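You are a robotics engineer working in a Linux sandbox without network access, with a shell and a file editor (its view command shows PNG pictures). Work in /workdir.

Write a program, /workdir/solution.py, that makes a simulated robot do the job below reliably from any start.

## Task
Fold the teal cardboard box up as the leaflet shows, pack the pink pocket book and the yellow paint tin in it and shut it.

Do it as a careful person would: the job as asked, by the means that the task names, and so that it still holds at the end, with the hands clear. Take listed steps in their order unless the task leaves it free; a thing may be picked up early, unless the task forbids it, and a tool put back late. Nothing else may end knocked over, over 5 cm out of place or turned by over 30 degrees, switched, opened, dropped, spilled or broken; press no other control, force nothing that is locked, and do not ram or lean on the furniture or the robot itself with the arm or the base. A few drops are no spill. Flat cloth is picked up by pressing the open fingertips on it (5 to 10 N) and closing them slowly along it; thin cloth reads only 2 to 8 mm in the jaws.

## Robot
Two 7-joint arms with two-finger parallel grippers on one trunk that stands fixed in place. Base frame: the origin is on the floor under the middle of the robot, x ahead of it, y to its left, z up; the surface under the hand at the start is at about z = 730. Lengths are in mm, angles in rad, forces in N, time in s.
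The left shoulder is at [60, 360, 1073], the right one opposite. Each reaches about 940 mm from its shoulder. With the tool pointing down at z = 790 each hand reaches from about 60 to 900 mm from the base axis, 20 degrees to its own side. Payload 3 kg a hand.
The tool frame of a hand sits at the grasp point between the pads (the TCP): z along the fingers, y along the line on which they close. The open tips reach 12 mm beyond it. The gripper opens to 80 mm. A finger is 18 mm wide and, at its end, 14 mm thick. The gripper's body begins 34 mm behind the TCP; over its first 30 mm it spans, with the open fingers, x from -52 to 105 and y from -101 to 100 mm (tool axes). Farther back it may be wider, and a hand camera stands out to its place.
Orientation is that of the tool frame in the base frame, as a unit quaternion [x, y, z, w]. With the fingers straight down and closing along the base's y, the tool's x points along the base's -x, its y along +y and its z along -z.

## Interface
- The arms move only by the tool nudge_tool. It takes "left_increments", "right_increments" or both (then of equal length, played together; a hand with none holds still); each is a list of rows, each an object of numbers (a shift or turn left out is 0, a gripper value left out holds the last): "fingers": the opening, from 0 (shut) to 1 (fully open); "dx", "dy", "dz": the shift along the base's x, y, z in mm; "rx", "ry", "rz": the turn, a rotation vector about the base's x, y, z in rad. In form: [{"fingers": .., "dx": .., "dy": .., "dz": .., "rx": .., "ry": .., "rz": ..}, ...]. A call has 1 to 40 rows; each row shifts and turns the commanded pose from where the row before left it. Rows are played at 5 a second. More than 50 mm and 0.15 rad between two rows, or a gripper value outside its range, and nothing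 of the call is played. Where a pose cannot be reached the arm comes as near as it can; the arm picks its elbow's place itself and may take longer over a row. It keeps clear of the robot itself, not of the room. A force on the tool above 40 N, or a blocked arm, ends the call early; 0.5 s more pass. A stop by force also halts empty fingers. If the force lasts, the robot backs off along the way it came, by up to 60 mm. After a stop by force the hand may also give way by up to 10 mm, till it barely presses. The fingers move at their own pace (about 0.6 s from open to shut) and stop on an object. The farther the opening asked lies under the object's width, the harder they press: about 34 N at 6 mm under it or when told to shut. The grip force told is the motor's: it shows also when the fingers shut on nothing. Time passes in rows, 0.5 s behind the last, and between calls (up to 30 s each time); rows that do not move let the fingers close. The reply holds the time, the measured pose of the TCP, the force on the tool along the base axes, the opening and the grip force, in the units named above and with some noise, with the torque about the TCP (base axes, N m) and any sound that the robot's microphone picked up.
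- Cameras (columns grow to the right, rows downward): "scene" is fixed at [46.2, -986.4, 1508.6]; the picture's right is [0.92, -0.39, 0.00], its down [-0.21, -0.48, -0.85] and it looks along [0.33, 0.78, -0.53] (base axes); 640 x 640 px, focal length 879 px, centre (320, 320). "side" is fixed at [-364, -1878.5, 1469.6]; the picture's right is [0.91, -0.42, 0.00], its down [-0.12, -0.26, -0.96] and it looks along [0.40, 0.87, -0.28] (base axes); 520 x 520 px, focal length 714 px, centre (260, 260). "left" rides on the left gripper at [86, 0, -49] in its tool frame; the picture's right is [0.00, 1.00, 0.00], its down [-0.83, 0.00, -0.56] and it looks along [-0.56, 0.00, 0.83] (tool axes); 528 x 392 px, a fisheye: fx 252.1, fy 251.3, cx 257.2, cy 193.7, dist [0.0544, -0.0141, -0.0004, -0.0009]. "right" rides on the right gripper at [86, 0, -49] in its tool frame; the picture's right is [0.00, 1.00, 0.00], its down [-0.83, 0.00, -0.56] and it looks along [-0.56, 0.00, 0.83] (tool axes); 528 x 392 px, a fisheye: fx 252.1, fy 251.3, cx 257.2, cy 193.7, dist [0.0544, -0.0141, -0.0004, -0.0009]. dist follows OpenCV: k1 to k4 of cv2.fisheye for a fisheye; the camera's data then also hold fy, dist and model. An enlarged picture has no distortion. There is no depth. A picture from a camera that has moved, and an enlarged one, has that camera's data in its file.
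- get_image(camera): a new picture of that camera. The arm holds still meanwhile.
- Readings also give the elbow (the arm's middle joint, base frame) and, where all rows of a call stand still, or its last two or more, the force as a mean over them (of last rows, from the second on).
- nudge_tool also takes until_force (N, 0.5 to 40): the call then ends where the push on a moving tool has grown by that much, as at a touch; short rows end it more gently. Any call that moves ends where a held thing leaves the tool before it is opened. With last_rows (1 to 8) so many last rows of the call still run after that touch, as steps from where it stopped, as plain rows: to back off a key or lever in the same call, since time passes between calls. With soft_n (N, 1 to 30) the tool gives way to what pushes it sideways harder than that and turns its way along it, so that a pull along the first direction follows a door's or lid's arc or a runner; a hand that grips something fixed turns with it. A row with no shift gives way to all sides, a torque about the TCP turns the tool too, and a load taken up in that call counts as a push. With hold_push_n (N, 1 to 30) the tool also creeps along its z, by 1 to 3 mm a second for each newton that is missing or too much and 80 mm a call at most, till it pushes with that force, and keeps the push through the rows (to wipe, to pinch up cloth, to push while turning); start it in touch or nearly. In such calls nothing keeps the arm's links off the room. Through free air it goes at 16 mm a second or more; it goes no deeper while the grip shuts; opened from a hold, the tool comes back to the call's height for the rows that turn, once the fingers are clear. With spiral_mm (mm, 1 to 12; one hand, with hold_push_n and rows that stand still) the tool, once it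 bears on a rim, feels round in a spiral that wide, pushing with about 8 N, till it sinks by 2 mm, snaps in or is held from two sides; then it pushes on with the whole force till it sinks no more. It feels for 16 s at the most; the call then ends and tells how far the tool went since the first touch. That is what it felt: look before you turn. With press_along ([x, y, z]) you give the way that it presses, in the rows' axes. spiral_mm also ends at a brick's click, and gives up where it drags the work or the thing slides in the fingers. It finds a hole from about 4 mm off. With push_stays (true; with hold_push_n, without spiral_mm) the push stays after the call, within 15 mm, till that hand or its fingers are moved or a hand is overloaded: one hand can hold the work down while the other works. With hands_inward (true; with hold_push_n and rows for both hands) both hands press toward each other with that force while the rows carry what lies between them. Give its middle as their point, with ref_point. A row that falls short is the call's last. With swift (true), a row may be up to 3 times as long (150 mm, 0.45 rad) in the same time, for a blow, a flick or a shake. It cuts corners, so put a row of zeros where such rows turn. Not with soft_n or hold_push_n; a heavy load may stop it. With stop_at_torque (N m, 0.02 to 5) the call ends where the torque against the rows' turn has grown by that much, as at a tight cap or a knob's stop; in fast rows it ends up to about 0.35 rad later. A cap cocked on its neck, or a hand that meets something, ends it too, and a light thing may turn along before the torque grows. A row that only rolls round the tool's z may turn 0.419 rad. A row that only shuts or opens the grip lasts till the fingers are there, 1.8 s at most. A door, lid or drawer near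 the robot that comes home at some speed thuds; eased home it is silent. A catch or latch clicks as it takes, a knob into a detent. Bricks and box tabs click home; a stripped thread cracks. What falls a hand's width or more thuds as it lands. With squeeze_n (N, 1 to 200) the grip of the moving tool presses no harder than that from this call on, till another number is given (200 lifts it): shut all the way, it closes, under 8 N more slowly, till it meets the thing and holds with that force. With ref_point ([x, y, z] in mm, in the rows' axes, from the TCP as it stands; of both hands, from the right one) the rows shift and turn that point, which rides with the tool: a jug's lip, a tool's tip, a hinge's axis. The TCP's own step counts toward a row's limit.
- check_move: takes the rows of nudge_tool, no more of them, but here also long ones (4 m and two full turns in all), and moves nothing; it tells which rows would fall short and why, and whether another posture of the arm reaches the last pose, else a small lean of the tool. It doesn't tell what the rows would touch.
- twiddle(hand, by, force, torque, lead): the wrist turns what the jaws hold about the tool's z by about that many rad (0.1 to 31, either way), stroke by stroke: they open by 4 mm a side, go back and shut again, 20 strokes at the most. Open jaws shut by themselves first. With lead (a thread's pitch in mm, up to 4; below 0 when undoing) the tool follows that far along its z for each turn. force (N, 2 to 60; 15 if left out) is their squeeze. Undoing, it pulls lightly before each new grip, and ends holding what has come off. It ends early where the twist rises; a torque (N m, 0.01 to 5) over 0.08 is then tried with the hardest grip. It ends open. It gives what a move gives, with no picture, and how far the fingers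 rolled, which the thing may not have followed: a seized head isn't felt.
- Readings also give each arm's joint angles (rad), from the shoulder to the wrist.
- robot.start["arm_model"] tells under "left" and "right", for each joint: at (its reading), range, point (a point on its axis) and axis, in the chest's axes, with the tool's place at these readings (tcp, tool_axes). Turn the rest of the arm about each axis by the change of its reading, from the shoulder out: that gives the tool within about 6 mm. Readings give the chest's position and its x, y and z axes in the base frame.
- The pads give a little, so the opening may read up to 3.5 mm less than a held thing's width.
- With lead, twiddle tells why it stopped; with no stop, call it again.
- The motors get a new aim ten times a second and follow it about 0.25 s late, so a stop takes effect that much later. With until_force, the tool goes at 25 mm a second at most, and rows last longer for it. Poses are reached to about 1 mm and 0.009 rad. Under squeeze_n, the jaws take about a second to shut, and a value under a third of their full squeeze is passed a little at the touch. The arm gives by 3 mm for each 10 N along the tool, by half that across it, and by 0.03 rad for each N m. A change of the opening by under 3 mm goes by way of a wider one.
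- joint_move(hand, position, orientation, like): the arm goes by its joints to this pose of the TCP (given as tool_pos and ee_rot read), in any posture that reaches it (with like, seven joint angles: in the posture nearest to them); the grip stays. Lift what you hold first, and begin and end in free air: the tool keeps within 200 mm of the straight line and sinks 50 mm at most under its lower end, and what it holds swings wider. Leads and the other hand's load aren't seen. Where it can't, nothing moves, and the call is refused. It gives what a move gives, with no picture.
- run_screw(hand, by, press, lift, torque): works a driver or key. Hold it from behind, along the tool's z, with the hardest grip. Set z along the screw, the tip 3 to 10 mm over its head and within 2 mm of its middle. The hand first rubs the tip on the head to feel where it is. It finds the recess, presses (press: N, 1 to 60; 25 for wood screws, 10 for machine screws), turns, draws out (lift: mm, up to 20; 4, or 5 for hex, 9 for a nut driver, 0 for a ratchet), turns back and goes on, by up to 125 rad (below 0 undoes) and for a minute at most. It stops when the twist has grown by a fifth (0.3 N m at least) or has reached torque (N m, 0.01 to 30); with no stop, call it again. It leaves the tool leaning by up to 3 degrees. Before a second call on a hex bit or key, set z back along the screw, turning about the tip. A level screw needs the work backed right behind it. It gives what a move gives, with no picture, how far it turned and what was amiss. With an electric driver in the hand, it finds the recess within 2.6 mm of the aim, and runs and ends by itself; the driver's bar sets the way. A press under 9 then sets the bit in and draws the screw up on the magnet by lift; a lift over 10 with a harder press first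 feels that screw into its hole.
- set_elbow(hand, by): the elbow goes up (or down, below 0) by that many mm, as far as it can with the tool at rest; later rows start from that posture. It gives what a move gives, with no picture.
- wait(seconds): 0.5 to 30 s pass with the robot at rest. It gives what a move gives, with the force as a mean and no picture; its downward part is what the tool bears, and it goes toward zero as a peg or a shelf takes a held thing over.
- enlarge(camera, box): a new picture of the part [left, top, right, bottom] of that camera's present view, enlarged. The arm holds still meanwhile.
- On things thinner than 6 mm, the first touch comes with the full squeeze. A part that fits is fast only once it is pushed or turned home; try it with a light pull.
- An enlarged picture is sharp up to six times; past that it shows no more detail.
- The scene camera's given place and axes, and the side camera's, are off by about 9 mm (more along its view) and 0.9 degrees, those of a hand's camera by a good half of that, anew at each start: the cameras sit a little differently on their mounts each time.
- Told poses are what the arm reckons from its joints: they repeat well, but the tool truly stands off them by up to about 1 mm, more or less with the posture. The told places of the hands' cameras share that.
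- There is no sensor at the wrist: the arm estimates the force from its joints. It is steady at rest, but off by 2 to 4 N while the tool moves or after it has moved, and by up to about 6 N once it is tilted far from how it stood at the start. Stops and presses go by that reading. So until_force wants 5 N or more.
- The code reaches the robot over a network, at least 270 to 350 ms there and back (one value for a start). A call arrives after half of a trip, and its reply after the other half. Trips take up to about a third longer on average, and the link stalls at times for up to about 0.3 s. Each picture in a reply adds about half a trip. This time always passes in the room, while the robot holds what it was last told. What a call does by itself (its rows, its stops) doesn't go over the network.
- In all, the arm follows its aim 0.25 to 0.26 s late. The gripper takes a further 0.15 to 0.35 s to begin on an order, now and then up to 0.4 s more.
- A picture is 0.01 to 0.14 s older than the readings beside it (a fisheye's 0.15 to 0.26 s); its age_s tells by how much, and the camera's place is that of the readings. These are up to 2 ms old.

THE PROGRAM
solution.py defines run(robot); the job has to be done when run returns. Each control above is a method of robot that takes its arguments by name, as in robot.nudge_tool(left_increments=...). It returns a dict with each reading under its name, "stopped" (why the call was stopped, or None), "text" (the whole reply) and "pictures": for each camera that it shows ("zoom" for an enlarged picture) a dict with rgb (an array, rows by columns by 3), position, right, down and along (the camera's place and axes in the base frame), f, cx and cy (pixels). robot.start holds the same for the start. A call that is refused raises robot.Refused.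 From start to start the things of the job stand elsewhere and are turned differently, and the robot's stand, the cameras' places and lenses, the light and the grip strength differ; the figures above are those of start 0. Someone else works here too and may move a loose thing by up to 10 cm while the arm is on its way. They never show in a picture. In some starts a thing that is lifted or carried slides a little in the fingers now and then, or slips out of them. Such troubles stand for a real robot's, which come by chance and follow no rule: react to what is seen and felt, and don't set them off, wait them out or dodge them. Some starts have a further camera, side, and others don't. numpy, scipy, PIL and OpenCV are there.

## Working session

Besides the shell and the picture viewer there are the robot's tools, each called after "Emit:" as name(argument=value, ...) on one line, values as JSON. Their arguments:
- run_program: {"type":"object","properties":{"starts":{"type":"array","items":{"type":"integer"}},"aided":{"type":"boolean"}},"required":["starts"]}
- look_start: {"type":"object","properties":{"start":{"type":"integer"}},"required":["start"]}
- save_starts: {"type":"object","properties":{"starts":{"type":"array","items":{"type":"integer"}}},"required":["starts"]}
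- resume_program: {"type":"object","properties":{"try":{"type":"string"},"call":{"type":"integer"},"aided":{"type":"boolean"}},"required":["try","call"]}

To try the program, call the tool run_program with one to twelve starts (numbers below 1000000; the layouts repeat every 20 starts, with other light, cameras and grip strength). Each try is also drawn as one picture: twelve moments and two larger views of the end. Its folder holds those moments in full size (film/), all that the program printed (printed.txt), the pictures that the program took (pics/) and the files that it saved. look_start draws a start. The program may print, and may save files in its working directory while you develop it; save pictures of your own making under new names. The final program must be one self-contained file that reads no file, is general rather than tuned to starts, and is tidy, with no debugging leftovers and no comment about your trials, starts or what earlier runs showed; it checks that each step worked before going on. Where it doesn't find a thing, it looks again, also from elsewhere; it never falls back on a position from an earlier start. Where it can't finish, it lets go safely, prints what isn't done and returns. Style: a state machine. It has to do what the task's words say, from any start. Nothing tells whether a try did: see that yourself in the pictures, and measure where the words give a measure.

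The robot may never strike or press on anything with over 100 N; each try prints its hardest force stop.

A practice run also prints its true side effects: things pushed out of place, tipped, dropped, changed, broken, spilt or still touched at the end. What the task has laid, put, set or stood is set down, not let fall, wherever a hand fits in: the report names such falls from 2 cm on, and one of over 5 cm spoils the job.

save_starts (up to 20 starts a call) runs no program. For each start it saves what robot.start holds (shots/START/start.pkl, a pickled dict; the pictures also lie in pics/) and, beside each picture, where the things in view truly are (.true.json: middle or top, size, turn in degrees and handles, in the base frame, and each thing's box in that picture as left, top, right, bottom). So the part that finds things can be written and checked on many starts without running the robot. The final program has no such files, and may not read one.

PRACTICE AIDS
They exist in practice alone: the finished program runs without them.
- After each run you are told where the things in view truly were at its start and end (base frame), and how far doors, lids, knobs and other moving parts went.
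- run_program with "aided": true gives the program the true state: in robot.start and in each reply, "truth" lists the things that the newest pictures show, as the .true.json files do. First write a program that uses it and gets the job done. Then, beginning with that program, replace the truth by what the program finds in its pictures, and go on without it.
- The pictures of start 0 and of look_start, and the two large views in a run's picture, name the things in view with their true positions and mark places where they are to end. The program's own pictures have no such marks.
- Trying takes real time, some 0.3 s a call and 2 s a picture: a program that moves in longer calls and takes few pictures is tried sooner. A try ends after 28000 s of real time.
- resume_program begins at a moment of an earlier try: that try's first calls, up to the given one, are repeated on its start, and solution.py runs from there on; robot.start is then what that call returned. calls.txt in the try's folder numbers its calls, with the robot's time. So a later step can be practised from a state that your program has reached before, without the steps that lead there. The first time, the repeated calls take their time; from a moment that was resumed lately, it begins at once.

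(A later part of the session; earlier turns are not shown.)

```bash
cd /workdir && ls && wc -l p/*.py && cat p/a_head.py p/b_box.py p/e_arms.py
```

```text
build.py
c.sh
clear.py
dev.py
ed.py
elb.py
gaps.py
kin.py
l.sh
last.sh
m.sh
mk.sh
ml.py
mm.sh
mock.py
mont.py
off.py
opt.py
opts.py
p
pics
runs
s.sh
shots
solution.py
src
start0
sw.sh
sw2.py
swivel.py
swlib.py
tmp
   48 p/a_head.py
  115 p/b_box.py
  147 p/c_view.py
  114 p/d_room.py
  209 p/e_arms.py
  193 p/f_fold.py
  112 p/g_pack.py
  406 p/h_job.py
 1344 total
"""Fold the teal mailer box, pack the pocket book and the paint tin in it, and shut it.

Lengths are in mm and angles in degrees. The box frame has its origin on the table under the
middle of the box's floor, x away from the robot, y toward the lid and z up. It is mirrored when
the lid lies to the robot's right, so one description of each step serves both cases. FRONT is
the hand on the front wall's side and BACK the hand on the lid's side.
"""
import re
from collections import Counter, namedtuple
from contextlib import suppress
from enum import Enum

import cv2
import numpy as np
from scipy.ndimage import map_coordinates
from scipy.optimize import least_squares
from scipy.spatial.distance import cdist
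from scipy.spatial.transform import Rotation

X, Y, Z = np.eye(3)
NEAR, FAR = -1, 1
FRONT, BACK = -1, 1
RIGHT, LEFT = -1, 1
TABLE_Z = 730.0
CARD = 3.0


def vec(*numbers):
    return np.array(numbers, float)


def cos(angle):
    return np.cos(np.radians(angle))


def sin(angle):
    return np.sin(np.radians(angle))


def wrap(angle, period=360):
    return (angle + period / 2) % period - period / 2


def turn(axis, angle):
    """Matrix of a turn about a unit axis."""
    return cv2.Rodrigues(np.radians(angle) * vec(*axis))[0]


# ---------------------------------------------------------------- the box's shape

class Panel:
    """A flat, convex part of the blank. Its outline begins with the two ends of its crease."""

    def __init__(self, parent, outline):
        self.parent = parent
        self.corners = np.array([(x, y, CARD / 2) for x, y in outline])
        edges = np.roll(self.corners, -1, 0) - self.corners
        lengths = np.linalg.norm(edges, axis=1)
        normals = np.cross(edges, Z) / lengths[:, None]
        self.normals = normals * np.sign((self.corners[0] - self.corners.mean(0)) @ normals[0])
        self.axis = np.cross(Z, self.normals[0])
        marks = [(i, along / length) for i, length in enumerate(lengths)
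                 for along in np.linspace(3, length - 3, int(length / 6))]
        self.rim = np.array([self.corners[i] + share * edges[i] for i, share in marks])
        self.rim_normals = np.array([self.normals[i] for i, _ in marks])


def symmetric(half):
    """Outline of a panel on the blank's long axis, from the half with positive x."""
    mirrored = [(-x, y) for x, y in half]
    return mirrored[:1] + half + mirrored[:0:-1]


def blank_panels():
    panels = {
        'floor': Panel(None, symmetric([(81.5, -76.6), (81.5, 76.7)])),
        'front': Panel('floor', symmetric([(82.7, -76.6), (82.7, -124.6)])),
        'top': Panel('front', symmetric([(78.5, -124.6), (78.5, -131.3)])),
        'inner': Panel('top', symmetric([(78.5, -131.3), (76.2, -177.2)])),
        'back': Panel('floor', symmetric([(82.7, 76.7), (82.7, 124.6)])),
        'lid': Panel('back', symmetric([(77.5, 124.6), (77.5, 267.6)])),
        'flap': Panel('lid', symmetric([(72, 267.6), (60.5, 307.5)])),
    }
    for side in (NEAR, FAR):
        for name, parent, outline in (
                (('side', side), 'floor', [(81.5, -73), (81.5, 73), (129.5, 73), (129.5, -73)]),
                (('ear', side, FRONT), ('side', side),
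                 [(85, -73), (128, -73), (128, -112), (117.5, -132.7), (85, -132.7)]),
                (('ear', side, BACK), ('side', side),
                 [(85, 73), (128, 73), (128, 108.5), (118, 128.2), (85, 128.2)]),
                (('tab', side), 'inner', [(29, -177.2), (61, -177.2), (60, -180.2), (30, -180.2)]),
                (('wing', side), 'lid',
                 [(77.5, 260.8), (77.5, 130.6), (86, 132), (100, 144.8), (117.5, 174), (117.5, 245.3)])):
            panels[name] = Panel(parent, [(side * x, y) for x, y in outline])
    return panels


PANELS = blank_panels()


class Box:
    """Where the box lies ('x', 'y', 'yaw') and how far each panel is folded."""

    def __init__(self, state):
        self.state = {**dict.fromkeys(PANELS, 0.0), **state}
        self.origin = vec(state['x'], state['y'], TABLE_Z)
        self.mirror = 1 if cos(state['yaw']) > 0 else -1
        self.axes = turn(Z, state['yaw']) @ np.diag([self.mirror, 1, 1])

    def __getitem__(self, name):
        return self.state[name]

    def changed(self, values):
        return Box({**self.state, **dict(values)})

    def to_base(self, points):
        return self.origin + points @ self.axes.T

    def from_base(self, points):
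        return (points - self.origin) @ self.axes

    def frames(self):
        """For each panel, the turn and shift that take its flat points to the base frame."""
        frames = {None: (self.axes, self.origin)}
        for name, panel in PANELS.items():
            axes, shift = frames[panel.parent]
            folded = axes @ turn(panel.axis, self[name])
            frames[name] = folded, shift + (axes - folded) @ panel.corners[0]
        return frames

    def corners(self):
        frames = self.frames()
        return np.concatenate([panel.corners @ frames[name][0].T + frames[name][1]
                               for name, panel in PANELS.items()])

    def cast(self, eye, rays):
        """How far each ray goes to the card, and whether it meets a teal face or a cut edge."""
        depth, teal = np.full(len(rays), np.inf), np.zeros(len(rays), bool)
        frames = self.frames()
        for name, panel in PANELS.items():
            axes, shift = frames[name]
            normals = np.vstack([Z, -Z, panel.normals])
            offsets = np.r_[CARD, 0, np.sum(panel.normals * panel.corners, 1)]
            speed = rays @ axes @ normals.T + 1e-12
            reach = (offsets - normals @ ((eye - shift) @ axes)) / speed
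            entries = np.where(speed < 0, reach, 0)
            entry = entries.max(1)
            hit = (entry < np.where(speed > 0, reach, np.inf).min(1)) & (entry < depth)
            depth[hit] = entry[hit]
            teal[hit] = np.isin(entries[hit].argmax(1), PRINTED[name])
        return depth, teal


def printed_faces(name):
    """Faces of a panel's slab that are teal: its two sides and the edges that are creases."""
    panel = PANELS[name]
    children = [child for child in PANELS.values() if child.parent == name]
    return [0, 1, 2] + [2 + np.argmin(panel.normals @ child.normals[0]) for child in children]


PRINTED = {name: printed_faces(name) for name in PANELS}




# ---------------------------------------------------------------- the arms

TIP = 12.2          # from the TCP to the end of a finger
FINGER = 13.5       # thickness of a fingertip
AJAR = 6            # opening of a hand that pushes
FAST = 40           # mm in a row, through free air
SPLAY = 38          # how far the wrists swing outward, to let the hands come close
ELBOW_ROOM = {LEFT: 390, RIGHT: 450}    # from the robot's middle
USUAL_POSTURE = vec(0.3, 0.3, 0.3, 2.2, 0, 0.7, -0.8)
MIDDLE = vec(0, 0, TIP)
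NOSE = vec(-9, 0, TIP)
ROOM = Box({'x': 0, 'y': 0, 'yaw': 0})

Pose = namedtuple('Pose', 'place axes width step', defaults=(None, FAST))


class Trouble(Exception):
    """A step did not go as planned."""


def aim(camera, lean_x=0, lean_y=0):
    """Axes of a hand that points down, its camera on that bearing, its body leaning toward +x and +y."""
    x = vec(cos(camera), sin(camera), 0)
    y = np.cross(x, Z)
    lean = vec(lean_x, lean_y, 0)
    return turn(np.cross(Z, y), lean @ y) @ turn(np.cross(Z, x), lean @ x) @ np.stack([x, y, -Z], 1)


def abreast(hand, lean=12, lean_x=0):
    """Axes of a hand that turns its flat side to the other hand and leans away from it."""
    return aim(90 * hand, lean_x, lean * hand)


class Tip:
    """A hand's attitude and opening, with the point of its fingertips that meets the work."""

    def __init__(self, axes, width, point=None):
        lowest = vec(-8.3 * np.clip(20 * axes[2, 0], -1, 1), 0, TIP)
        self.axes, self.width, self.point = axes, width, lowest if point is None else point

    def flank(self, toward, thickness=FINGER):
        """The same hand, touching with the outside of the finger that lies that way."""
        aside = np.sign(self.axes[:, 1] @ toward) * (self.width / 2 + thickness)
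        return Tip(self.axes, self.width, self.point + aside * Y)

    def at(self, place, step=FAST, width=None):
        width = self.width if width is None else width
        return Pose(vec(*place) - self.axes @ self.point, self.axes, width, step)

    def land(self, place, depth):
        """A way down onto a surface that slows as it nears and ends pressing that deep."""
        stages = (30, FAST), (7, 12), (1, 3), (-depth, 1.5)
        return [self.at(vec(*place) + height * Z, step) for height, step in stages]


def interpolate(start, goals):
    """One pose for each row of the way through the goals."""
    poses = []
    for goal in goals:
        shift, twist = goal.place - start.place, Rotation.from_matrix(goal.axes @ start.axes.T).as_rotvec()
        count = max(1, int(np.ceil(max(np.linalg.norm(shift) / goal.step, np.linalg.norm(twist) / 0.13))))
        poses += [Pose(start.place + share * shift, cv2.Rodrigues(share * twist)[0] @ start.axes, goal.width)
                  for share in np.arange(1, count + 1) / count]
        start = goal
    return poses


def skeleton(model, angles):
    """Points on an arm's joints, and the pose of its tool, in the chest's frame."""
    axes, shift, points = np.eye(3), 0, []
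    for point, axis, change in zip(model['point'], model['axis'], angles - model['at']):
        points.append(axes @ point + shift)
        axes = axes @ turn(axis, np.degrees(change))
        shift = points[-1] - axes @ point
    return points, Pose(axes @ model['tcp'] + shift, axes @ np.transpose(model['tool_axes']))


def posture(model, pose, splay):
    """Joint angles for a pose in the chest's frame, with the wrist swung outward by about that angle."""
    outward, (low, high) = np.sign(model['point'][0][1]), np.transpose(model['range'])

    def misfit(angles):
        points, tool = skeleton(model, angles)
        wrist = tool.axes[:, :2] @ ((points[5] - tool.place) @ tool.axes[:, :2])
        return np.r_[tool.place - pose.place, 200 * (tool.axes - pose.axes).ravel(),
                     0.1 * (wrist[:2] - np.linalg.norm(wrist) * vec(-cos(splay), outward * sin(splay))),
                     0.3 * max(0, outward * points[3][1] - ELBOW_ROOM[outward]), 0.7 * (angles - USUAL_POSTURE),
                     100 * np.maximum(0, 0.12 - np.minimum(angles - low, high - angles))]

    return least_squares(misfit, USUAL_POSTURE).x


class Arms:
    """Moves the hands through poses given in a frame, which is a box or the ROOM."""

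    def __init__(self, robot):
        self.robot, self.readings, self.frame = robot, dict(robot.start), ROOM
        self.models = robot.start['arm_model']
        self.mounts = {arm: np.zeros(6) for arm in ('left', 'right')}
        self.aims = {arm: self.reading(arm) for arm in self.mounts}
        self.clicks = 0

    def call(self, control, **arguments):
        reply = getattr(self.robot, control)(**arguments)
        self.readings.update(reply)
        self.clicks += reply['text'].count('click')
        return reply

    def arm(self, hand):
        return 'left' if hand * self.frame.mirror == LEFT else 'right'

    def reading(self, arm):
        axes = Rotation.from_quat(self.readings[arm + '_ee_rot']).as_matrix()
        return Pose(vec(*self.readings[arm + '_tool_pos']), axes, self.readings[arm + '_width'])

    def to_base(self, pose):
        axes = self.frame.axes @ pose.axes * (1, self.frame.mirror, 1)
        return pose._replace(place=self.frame.to_base(pose.place), axes=axes)

    def from_base(self, pose):
        axes = self.frame.axes.T @ pose.axes * (1, self.frame.mirror, 1)
        return pose._replace(place=self.frame.from_base(pose.place), axes=axes)

    def aimed(self, hand):
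        return self.from_base(self.aims[self.arm(hand)])

    def measured(self, hand):
        return self.from_base(self.reading(self.arm(hand)))

    def touch(self, hand, tip):
        pose = self.measured(hand)
        return pose.place + pose.axes @ tip.point

    def force(self, hand):
        return vec(*self.readings[self.arm(hand) + '_force']) @ self.frame.axes

    def shifted(self, hand, shift, step=FAST, width=None):
        pose = self.aimed(hand)
        return Pose(pose.place + shift, pose.axes, pose.width if width is None else width, step)

    def rise(self, hand, height, width=None):
        """A way straight up off the work, slow at first, to that height or more."""
        lift = max(12, height - self.aimed(hand).place[2])
        return [self.shifted(hand, 12 * Z, 4, width), self.shifted(hand, lift * Z, 25, width)]

    def rows(self, arm, poses):
        rows = []
        for pose in poses:
            last, self.aims[arm] = self.aims[arm], pose
            twist = Rotation.from_matrix(pose.axes @ last.axes.T).as_rotvec()
            values = map(float, [*(pose.place - last.place), *twist, np.clip(pose.width / 80, 0, 1)])
            rows.append(dict(zip(('dx', 'dy', 'dz', 'rx', 'ry', 'rz', 'fingers'), values)))
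        return rows

    def go(self, ways, patience=4, **options):
        """Move each hand through its poses, taking the way up again after a passing stop.

        Gives True if the way ended early at a touch that until_force asked for.
        """
        paths = {self.arm(hand): interpolate(self.aims[self.arm(hand)], map(self.to_base, way))
                 for hand, way in ways.items()}
        stuck_with = np.inf
        while any(paths.values()):
            left = max(map(len, paths.values()))
            paths = {arm: path + path[-1:] * (left - len(path)) for arm, path in paths.items()}
            rows = {arm + '_increments': self.rows(arm, path[:40]) for arm, path in paths.items()}
            reply = self.call('nudge_tool', **rows, **options)
            halt = re.search(r'stopped in row (\d+)|\(row (\d+):.*short by', reply['text'])
            if not (halt or reply['stopped']):
                paths = {arm: path[40:] for arm, path in paths.items()}
                continue
            played = min(int(halt[1] or halt[2]) if halt else 40, left) - 1
            paths = {arm: paths[arm][played:] if arm in paths else [pose] for arm, pose in self.aims.items()}
            self.aims = {arm: self.reading(arm)._replace(width=path[0].width) for arm, path in paths.items()}
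            if 'until_force' in options:
                return True
            if not patience or left - played >= stuck_with:
                raise Trouble(reply['stopped'] or 'a pose is out of reach')
            patience, stuck_with = patience - 1, left - played
            returns = {arm: interpolate(self.aims[arm], [path[0]._replace(step=5)]) for arm, path in paths.items()}
            count = max(map(len, returns.values()))
            paths = {arm: (returns[arm] + path[:1] * count)[:count] + path[1:] for arm, path in paths.items()}
        return False

    def splay(self, hand, angle):
        """Swing the wrist outward by that angle, if it is far from it. The hand must be well clear of things."""
        arm = self.arm(hand)
        pose = self.aims[arm]
        like = posture(self.models[arm], pose._replace(place=pose.place - self.readings['chest position']), angle)
        if np.abs(like - self.readings[arm + '_joint angles']).max() > 0.15:
            with suppress(self.robot.Refused):
                reply = self.call('joint_move', hand=arm, position=pose.place.tolist(), like=like.tolist(),
                                  orientation=Rotation.from_matrix(pose.axes).as_quat().tolist())
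                if reply['stopped']:
                    self.aims = {arm: self.reading(arm)._replace(width=old.width) for arm, old in self.aims.items()}
                    raise Trouble(reply['stopped'])

    def wait(self, seconds):
        self.call('wait', seconds=seconds)

    def view(self, hand):
        arm = self.arm(hand)
        picture = self.call('get_image', camera=arm)['pictures'][arm]
        return View(arm, picture, self.reading(arm), self.mounts[arm])

    def views(self):
        return [self.view(FRONT), self.view(BACK)]
```

```bash
cd /workdir && cat p/h_job.py
```

```text
# ---------------------------------------------------------------- the job

class State(Enum):
    SURVEY = 'find the box'
    INSPECT = 'see how far the box is folded'
    PLACE = 'lay the box square'
    SIDE = 'fold a side wall up'
    EAR = 'fold an ear in'
    ROLL = 'fold the front wall over the ears'
    LATCH = 'press the tabs of the front wall home'
    WING = 'fold a wing of the lid up'
    FLAP = 'fold the flap of the lid up'
    FIND = 'pack'
    SLIDE = 'slide'
    CARRY = 'carry'
    SHUT = 'shut the lid'
    DONE = 'done'


Step = namedtuple('Step', 'state subject', defaults=((),))
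ATTEMPTS = {State.SURVEY: 8, State.INSPECT: 60, State.FIND: 25, State.SLIDE: 12, State.CARRY: 8, State.PLACE: 8}
ASIDE = {State.WING: 150, State.FLAP: 150, State.FIND: 48, State.SHUT: 48}
FRONT_WALL, LID = ('front', 'top', 'inner'), ('back', 'lid')
ROLLED = {'front': 89.5, 'top': 88, 'inner': 91, ('side', NEAR): 89, ('side', FAR): 89,
          ('ear', NEAR, FRONT): 89.5, ('ear', FAR, FRONT): 89.5}
UNROLLED = [dict(zip(FRONT_WALL, (angle, curl, curl))) for angle in range(0, 61, 4) for curl in (0, 20, 40, 55)
            if angle > 36 or not curl]


def describe(step):
    return ' the '.join([step.state.value] + [part.name for part in step.subject if isinstance(part, Item)])


class Job:
    """The state machine. Each state does one step and names the next; INSPECT and FIND check the work."""

    def __init__(self, robot):
        self.arms = Arms(robot)
        self.box = self.table = None
        self.outcomes = [{}]        # how the last step may have left the folds, the hoped-for way first
        self.tops = {}              # how far each panel was last pushed over
        self.spots, self.packed = {}, set()
        self.attempts = Counter()

    def run(self, step=Step(State.SURVEY)):
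        while step.state is not State.DONE:
            self.attempts[step] += 1
            if self.attempts[step] > ATTEMPTS.get(step.state, 5):
                return self.give_up(step)
            try:
                step = getattr(self, step.state.name.lower())(*step.subject) or Step(State.INSPECT)
            except (Trouble, self.arms.robot.Refused) as trouble:
                print(f'Could not {describe(step)}: {trouble}. Looking again.')
                step = Step(State.INSPECT if self.box and step.state is not State.INSPECT else State.SURVEY)
        print('The box is folded, packed and shut.')

    def give_up(self, step):
        with suppress(Trouble, self.arms.robot.Refused):
            self.let_go(120)
        steps = [step] + ([rest for rest, done in self.checklist() if not done] if self.box else [])
        print('Not done:', '; '.join(dict.fromkeys(map(describe, steps))) + '.')

    # ---- looking and deciding

    def let_go(self, height=80):
        """Open hands that pinch, and lift both off the work."""
        arms = self.arms
        widths = {hand: arms.aimed(hand).width or min(80, arms.measured(hand).width + 22) for hand in (FRONT, BACK)}
        arms.go({hand: [arms.shifted(hand, 0, width=width)] * 4
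                 for hand, width in widths.items() if not arms.aimed(hand).width})
        arms.go({hand: arms.rise(hand, height) for hand in widths if arms.aimed(hand).place[2] < height - 8})

    def stand(self, poses):
        """Bring the hands through free air to these poses, turning each wrist the way its range allows."""
        self.let_go()
        ways = {}
        for hand, pose in poses.items():
            start = self.arms.aimed(hand)
            first, last = (wrap(hand * np.degrees(np.arctan2(axes[1, 0], axes[0, 0])) - 140) + 140
                           for axes in (start.axes, pose.axes))
            between = pose._replace(place=(start.place + pose.place) / 2, axes=aim(hand * (first + last) / 2))
            ways[hand] = [between, pose] if abs(last - first) > 150 else [pose]
        self.arms.go(ways)

    def headroom(self):
        """How high the box may stand."""
        if self.box and any('back' in outcome for outcome in self.outcomes):
            return 175
        return self.box.corners()[:, 2].max(initial=TABLE_Z + WALL_TOP) - TABLE_Z if self.box else WALL_TOP

    def overlook(self, box):
        """Pictures of the box from above its two ends."""
        self.arms.frame = ROOM
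        place = vec(max(box['x'], 490), 150, max(170, self.headroom() + 35))
        poses = {hand: Pose(place * (1, hand, 1), abreast(hand, 0), 80) for hand in (RIGHT, LEFT)}
        if self.arms.aimed(RIGHT).place[2] > self.arms.aimed(LEFT).place[2] + 150:
            self.stand({LEFT: poses[LEFT]})
        self.stand(poses)
        return self.arms.views()

    def survey(self):
        arms = self.arms
        arms.frame = ROOM
        x = 330 + 90 * ((self.attempts[Step(State.SURVEY)] - 1) % 2)
        self.stand({hand: Pose(vec(x, 190 * hand, 350), aim(180, 12), 80) for hand in (RIGHT, LEFT)})
        views = arms.views()
        if self.box:
            yaws = self.box['yaw'] + np.arange(-60, 61, 3)
            found = [search_box(views, self.box.changed(outcome), yaws) for outcome in (self.outcomes[0], {})]
        else:
            found = [search_box(views, ROOM, range(-180, 180, 3))]
            self.table = survey_table(views)
        if not (any(found) and self.table):
            raise Trouble('it is not in view')
        box = max((fit_box(views, box, POSE_DOUBT) for box in found if box), key=lambda fit: fit[1])[0]
        self.box = box if self.box else self.calibrate(box, views)
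        for item in (BOOK, TIN):
            spots = [spot for view in views if (spot := locate(view, item, self.table))]
            self.spots[item] = max(spots, key=lambda spot: spot.whole, default=None)

    def calibrate(self, box, views):
        """Find how the cameras sit on the hands, from pictures of the flat blank taken far and near."""
        arms = self.arms
        views += self.overlook(box)
        arms.frame = box.changed({'yaw': box['yaw'] - wrap(box['yaw'], 180)})
        x = min(0, self.table.leaflet[:, 0].min(initial=np.inf) - 120 - box['x'])
        arms.go({hand: [Pose(vec(x - 10 + 30 * hand, 90 * hand, 110), abreast(hand), 80)] for hand in (FRONT, BACK)})
        views += arms.views()
        mounts = dict(arms.mounts)
        box, share = fit_box(views, box, POSE_DOUBT, mounts, (16, 12, 7, 4, 2))
        if share < 0.7:
            raise Trouble('the pictures of it do not agree')
        arms.mounts, self.table = mounts, survey_table(views[:4]) or self.table
        return box

    def inspect(self):
        views = self.overlook(self.box)
        moved = {name for outcome in self.outcomes for name in outcome}

        def fit(box, reaches):
            loose = [name for name in PANELS if not (box['front'] > 80 and name in ROLLED)]
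            doubt = {name: 10 if name in moved else 2 for name in loose if name in moved or box[name]}
            return fit_box(views, box, {**POSE_DOUBT, **doubt}, reaches=reaches)

        box = fit(self.box.changed(self.outcomes[0]), (18, 10, 5))[0]
        box, share = fit(likeliest(views, [box] + [box.changed(outcome) for outcome in self.outcomes]), (6, 3, 2))
        if share < 0.5:
            raise Trouble('it is not where it was')
        self.box = self.arms.frame = box
        self.outcomes = [{}]
        if box['back'] < 15:
            self.packed = {item for item in self.packed
                           if any((spot := locate(view, item, self.table)) and in_box(spot, box) for view in views)}
        return self.next_step()

    def folds(self):
        """The folding steps in their order, each with whether the box shows it done."""
        box = self.box
        rolled = box['front'] > 80
        yield Step(State.SIDE, (NEAR,)), rolled or box['side', NEAR] > 30
        yield Step(State.SIDE, (FAR,)), rolled or box['side', FAR] > 65
        for side in (NEAR, FAR):
            begun = any(box['ear', side, end] > 30 for side in (NEAR, FAR) for end in (FRONT, BACK))
            yield Step(State.SIDE, (side,)), rolled or box['side', side] > (76 if begun else 82)
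        for side, end in (FAR, FRONT), (FAR, BACK), (NEAR, BACK), (NEAR, FRONT):
            yield Step(State.EAR, (side, end)), (rolled and end == FRONT) or box['ear', side, end] > 78
        yield Step(State.ROLL), rolled
        yield Step(State.LATCH), rolled and (self.arms.clicks > 1 or self.attempts[Step(State.LATCH)] > 1)
        for side in (NEAR, FAR):
            yield Step(State.WING, (side,)), box['back'] > 15 or box['wing', side] > 90.5
        yield Step(State.FLAP), box['back'] > 15 or box['flap'] > 70

    def folded(self):
        return all(done for _, done in self.folds())

    def checklist(self):
        box = self.box
        if not self.folded():
            for item, spot in self.spots.items():
                yield Step(State.FIND, (item,)), not (spot and in_the_way(item, spot, work_pose(box, self.table)))
        yield from self.folds()
        for item in (BOOK, TIN):
            yield Step(State.FIND, (item,)), item in self.packed
        yield Step(State.SHUT), box['back'] > 80 and box['back'] + box['lid'] > 175

    def next_step(self):
        """The first step that is not done, or the laying of the box for it."""
        box, step = self.box, next((step for step, done in self.checklist() if not done), Step(State.DONE))
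        if step.state is State.FIND and not self.folded() or box['back'] > 15:
            return step
        lifts = step.state in (State.SIDE, State.WING) and box[(step.state.name.lower(), *step.subject)] < 15
        side, aside = step.subject[0] if lifts else 0, ASIDE.get(step.state)
        least, most = leeway(self.table, side)
        handy = least < box['x'] < most and distance(box, work_pose(box, self.table, side, aside)) < 25
        return step if handy else Step(State.PLACE, (side, aside))

    def approach(self, poses, splays=()):
        """Bring the hands over the box, and make sure that it has not been moved meanwhile."""
        for hand in poses:
            self.arms.splay(hand, dict(splays).get(hand, SPLAY))
        self.stand(poses)
        self.confirm()

    def confirm(self):
        box, share = fit_box(self.arms.views(), self.box, POSE_DOUBT, reaches=(8, 4))
        if share < 0.2 or distance(box, self.box) > 5:
            raise Trouble('the box has moved')

    def expect(self, names, hoped, others):
        self.outcomes = [dict(zip(names, np.atleast_1d(angles))) for angles in [hoped, *others]]

    def top(self, panel, usual, rest):
        """How far to push a panel over for it to rest at that angle; farther if it fell short before."""
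        short = rest - self.box[panel]
        again = panel in self.tops and short < 20
        self.tops[panel] = min(self.tops[panel] + short / SPRING_BACK, usual + 8) if again else usual
        self.expect([panel], rest, range(0, 106, 6))
        return self.tops[panel]

    # ---- folding

    def place(self, side, aside):
        arms, box, goal = self.arms, self.box, work_pose(self.box, self.table, side, aside)
        first = 45 if box['front'] > 15 else -30
        tips = {FRONT: (Tip(aim(180), AJAR), first), BACK: (Tip(abreast(BACK, 8), AJAR), first + 200)}
        self.approach({hand: tip.at((0, y, 80)) for hand, (tip, y) in tips.items()}, {BACK: SPLAY - 15})
        arms.go({hand: tip.land((0, y, CARD), 4) for hand, (tip, y) in tips.items()})
        shift, angle = box.from_base(goal.origin), box.mirror * (goal['yaw'] - box['yaw'])
        arms.go({hand: dragging(arms.aimed(hand), 0, shift / CLING, angle / CLING) for hand in tips})
        self.box = goal

    def crease(self, panel, **manner):
        """Hold the box down, and raise the panel if it lies flat. Gives its crease and its angle."""
        crease = Crease(self.arms, panel)
        self.approach(crease.hover())
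        crease.hold()
        if self.box[panel] > 15:
            return crease, self.box[panel]
        self.expect([panel], 0, range(6, 50, 6))
        if not crease.pick(**manner) and panel != 'front':
            raise Trouble('the finger slid off its edge')
        return crease, 24

    def side(self, side):
        panel = 'side', side
        if self.box[panel] > 15 and self.box['side', -side] > 65:
            crease = Crease(self.arms, panel)
            self.approach({**crease.hover(), -crease.hand: wall_grip(-crease.hand, -side, 62, 32)})
            grip_wall(self.arms, -crease.hand, -side)
            self.arms.go({-crease.hand: [self.arms.shifted(-crease.hand, -4 * Z, 2)]})
            crease.fold(self.box[panel], self.top(panel, 153, 86), 10)
        else:
            crease, start = self.crease(panel)
            self.expect([panel], 46 if side == NEAR else 76, range(0, 90, 6))
            crease.fold(start, *((96, 0) if side == NEAR else (140, 8)))

    def ear(self, side, end):
        self.approach({end: ear_finger(side, end, -15, 62, 8), -end: wall_grip(-end, side, 62, 32)},
                      {end: SPLAY + 8 * (side == NEAR)})
        grip_wall(self.arms, -end, side)
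        fold_ear(self.arms, side, end, self.top(('ear', side, end), 155, 86))

    def roll(self):
        crease, _ = self.crease('front', top=45, preloads=(3.5, 6))
        self.outcomes = [ROLLED] + UNROLLED
        roll_front(self.arms, crease, max(14, self.box['front']))

    def latch(self):
        self.approach({FRONT: Tip(aim(180), 0).at((0, -73, 90))}, {FRONT: SPLAY - 15})
        self.outcomes = [ROLLED] + UNROLLED
        latch_front(self.arms)

    def wing(self, side):
        crease, start = self.crease(('wing', side))
        crease.fold(start, self.top(('wing', side), 163, 94), 6)

    def flap(self):
        crease, start = self.crease('flap')
        crease.tip = Tip(aim(180, -6, 6), AJAR).flank(-Y)
        crease.fold(start, self.top('flap', 135, 78), 6)

    def shut(self):
        arms, brace = self.arms, Tip(abreast(FRONT, 18), 78, MIDDLE)
        hover = wing_grip(0, 26, 74) if self.box['back'] < 15 else Pose(vec(34, 290, 210), abreast(BACK, 0), 30)
        self.approach({FRONT: brace.at((96, -80, 85)), BACK: hover}, {BACK: SPLAY - 12})
        arms.go({FRONT: brace.land((96, -75.2, WALL_TOP + 1), 7)})
        self.expect(LID, (89, 91), [(back, lid) for back in range(0, 91, 4) for lid in (0, 45)]
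                    + [(back, lid) for back in (55, 70, 88) for lid in range(30, 91, 3)])
        if self.box['back'] < 15:
            lift_lid(arms)
        swing_lid(arms)
        tuck_flap(arms)

    # ---- packing

    def neighbour(self, item):
        """Points that cover the other item."""
        other = TIN if item is BOOK else BOOK
        return footprint(other, self.spots[other]) if self.spots[other] else np.empty((0, 3))

    def sight(self, item):
        """Look for the item with the left hand's camera, noting the other item too if it shows."""
        view = self.arms.view(LEFT)
        for thing in (BOOK, TIN):
            spot = locate(view, thing, self.table)
            if spot and np.isfinite(self.box.cast(spot.place + 10 * Z, -Z[None])[0]):
                spot = locate(view, thing, self.table, CARD)
            if thing is item or spot and spot.whole:
                self.spots[thing] = spot
        return self.spots[item]

    def search(self, item):
        """Look down from over the place where the item was last seen, then from over the rest of the table."""
        arms, table, spot = self.arms, self.table, self.spots[item]
        if arms.frame is not ROOM:
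            arms.frame = ROOM
            arms.splay(LEFT, -5)
            self.stand({RIGHT: Pose(vec(380, table.right + 55, 420), abreast(RIGHT, 0), 80)})
        places = [(table.near + x, y) for x in (150, 330) for y in (table.left, 150, -50)]
        for attempt in range(9):
            x, y = spot.place[:2] + (20 * (attempt % 3), 0) if spot else places[attempt % len(places)]
            place = vec(max(x, 440), min(y + 60, table.left - 170), self.headroom() + 100)
            self.stand({LEFT: Pose(place, SIDEWAYS, 80)})
            spot = self.sight(item)
            if spot and spot.whole:
                return spot
        raise Trouble('it is not in view')

    def find(self, item):
        spot = self.search(item)
        if not self.folded():
            return in_the_way(item, spot, work_pose(self.box, self.table)) and Step(State.SLIDE, (item,))
        if in_slot(item, spot, self.box):
            self.packed.add(item)
            return TIN not in self.packed and Step(State.FIND, (TIN,))
        handy = not in_box(spot, self.box) and graspable(item, spot, self.box, self.table, self.neighbour(item))
        return Step(State.CARRY if handy else State.SLIDE, (item,))

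    def close_in(self, item, tip):
        """Hover over the item and measure it from there. Gives None if it has been moved meanwhile."""
        before = self.spots[item]
        self.stand({LEFT: tip.at(ROOM.from_base(before.place) + 66 * Z, width=80)})
        spot = self.sight(item)
        stayed = spot and spot.whole and np.linalg.norm(spot.place - before.place) < 12
        return spot if stayed and abs(wrap(spot.yaw - before.yaw, 180)) < 8 else None

    def slide(self, item):
        arms, box, spot = self.arms, self.box, self.spots[item]
        tip = Tip(aim(270, np.interp(reach(spot.place), (220, 310), (20, 0))), AJAR + 36 * cos(spot.yaw) ** 4)
        if spot := self.close_in(item, tip):
            if in_box(spot, box) and self.folded():
                goal = slot(item, box)
            else:
                goal = free_spot(item, spot, work_pose(box, self.table), self.table, self.neighbour(item))
            place, angle = ROOM.from_base(spot.place), np.clip(wrap(goal.yaw - spot.yaw, 180), -90, 20)
            arms.go({LEFT: tip.land(place + item.height * Z, 3.5)})
            self.spots[item] = goal
            arms.go({LEFT: dragging(arms.aimed(LEFT), place, (goal.place - spot.place) / CLING, angle)})
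        return Step(State.FIND, (item,))

    def carry(self, item):
        arms, spot = self.arms, self.spots[item]
        camera = bearing(spot.place, spot.yaw)
        if spot := self.close_in(item, Tip(aim(camera), 0)):
            tip = Tip(aim(camera + wrap(spot.yaw - camera, 180)), 0)
            place, opening = ROOM.from_base(spot.place), item.width + 16
            grip, lifted = place + GRIP_HEIGHT * Z, vec(*place[:2], CARRY_HEIGHT + GRIP_HEIGHT)
            arms.go({LEFT: [tip.at(grip + 25 * Z, 8, opening), tip.at(grip, 6, opening)] + [tip.at(grip)] * 4})
            if not holds(arms, LEFT, item):
                raise Trouble('it is not between the fingers')
            try:
                arms.go({LEFT: [tip.at(lifted, 12)]})
                self.stow(item)
            except Trouble:
                if holds(arms, LEFT, item):
                    arms.go({LEFT: arms.rise(LEFT, lifted[2] + TIP) + [tip.at(lifted, 25)]})
                    set_down(arms, LEFT, item, tip, place)
                raise
        return Step(State.FIND, (item,))

    def stow(self, item):
        """Set the held item down in the box, and push it on to its place if the fingers had no room there."""
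        arms, box = self.arms, self.box
        tip = Tip(aim(180 + wrap(box['yaw'], 180)), 0)

        def inside(y, height=0):
            return ROOM.from_base(box.to_base(vec(0, y, CARD + height)))

        if holds(arms, LEFT, item):
            arms.go({LEFT: [tip.at(inside(LANDINGS[item], CARRY_HEIGHT + GRIP_HEIGHT - CARD), 25)]})
        if not holds(arms, LEFT, item):
            raise Trouble('it slipped out of the fingers')
        self.confirm()
        set_down(arms, LEFT, item, tip, inside(LANDINGS[item]))
        self.spots[item] = slot(item, box)
        if LANDINGS[item] != SLOTS[item]:
            tip, behind = Tip(tip.axes, AJAR).flank(-box.axes[:, 1]), LANDINGS[item] + item.width / 2 + 8
            arms.go({LEFT: [tip.at(inside(behind, 50), 10), tip.at(inside(behind, GRIP_HEIGHT), 8),
                            tip.at(inside(SLOTS[item] + item.width / 2, GRIP_HEIGHT), 3),
                            tip.at(inside(behind, GRIP_HEIGHT), 10)]})


def run(robot):
    Job(robot).run()
```

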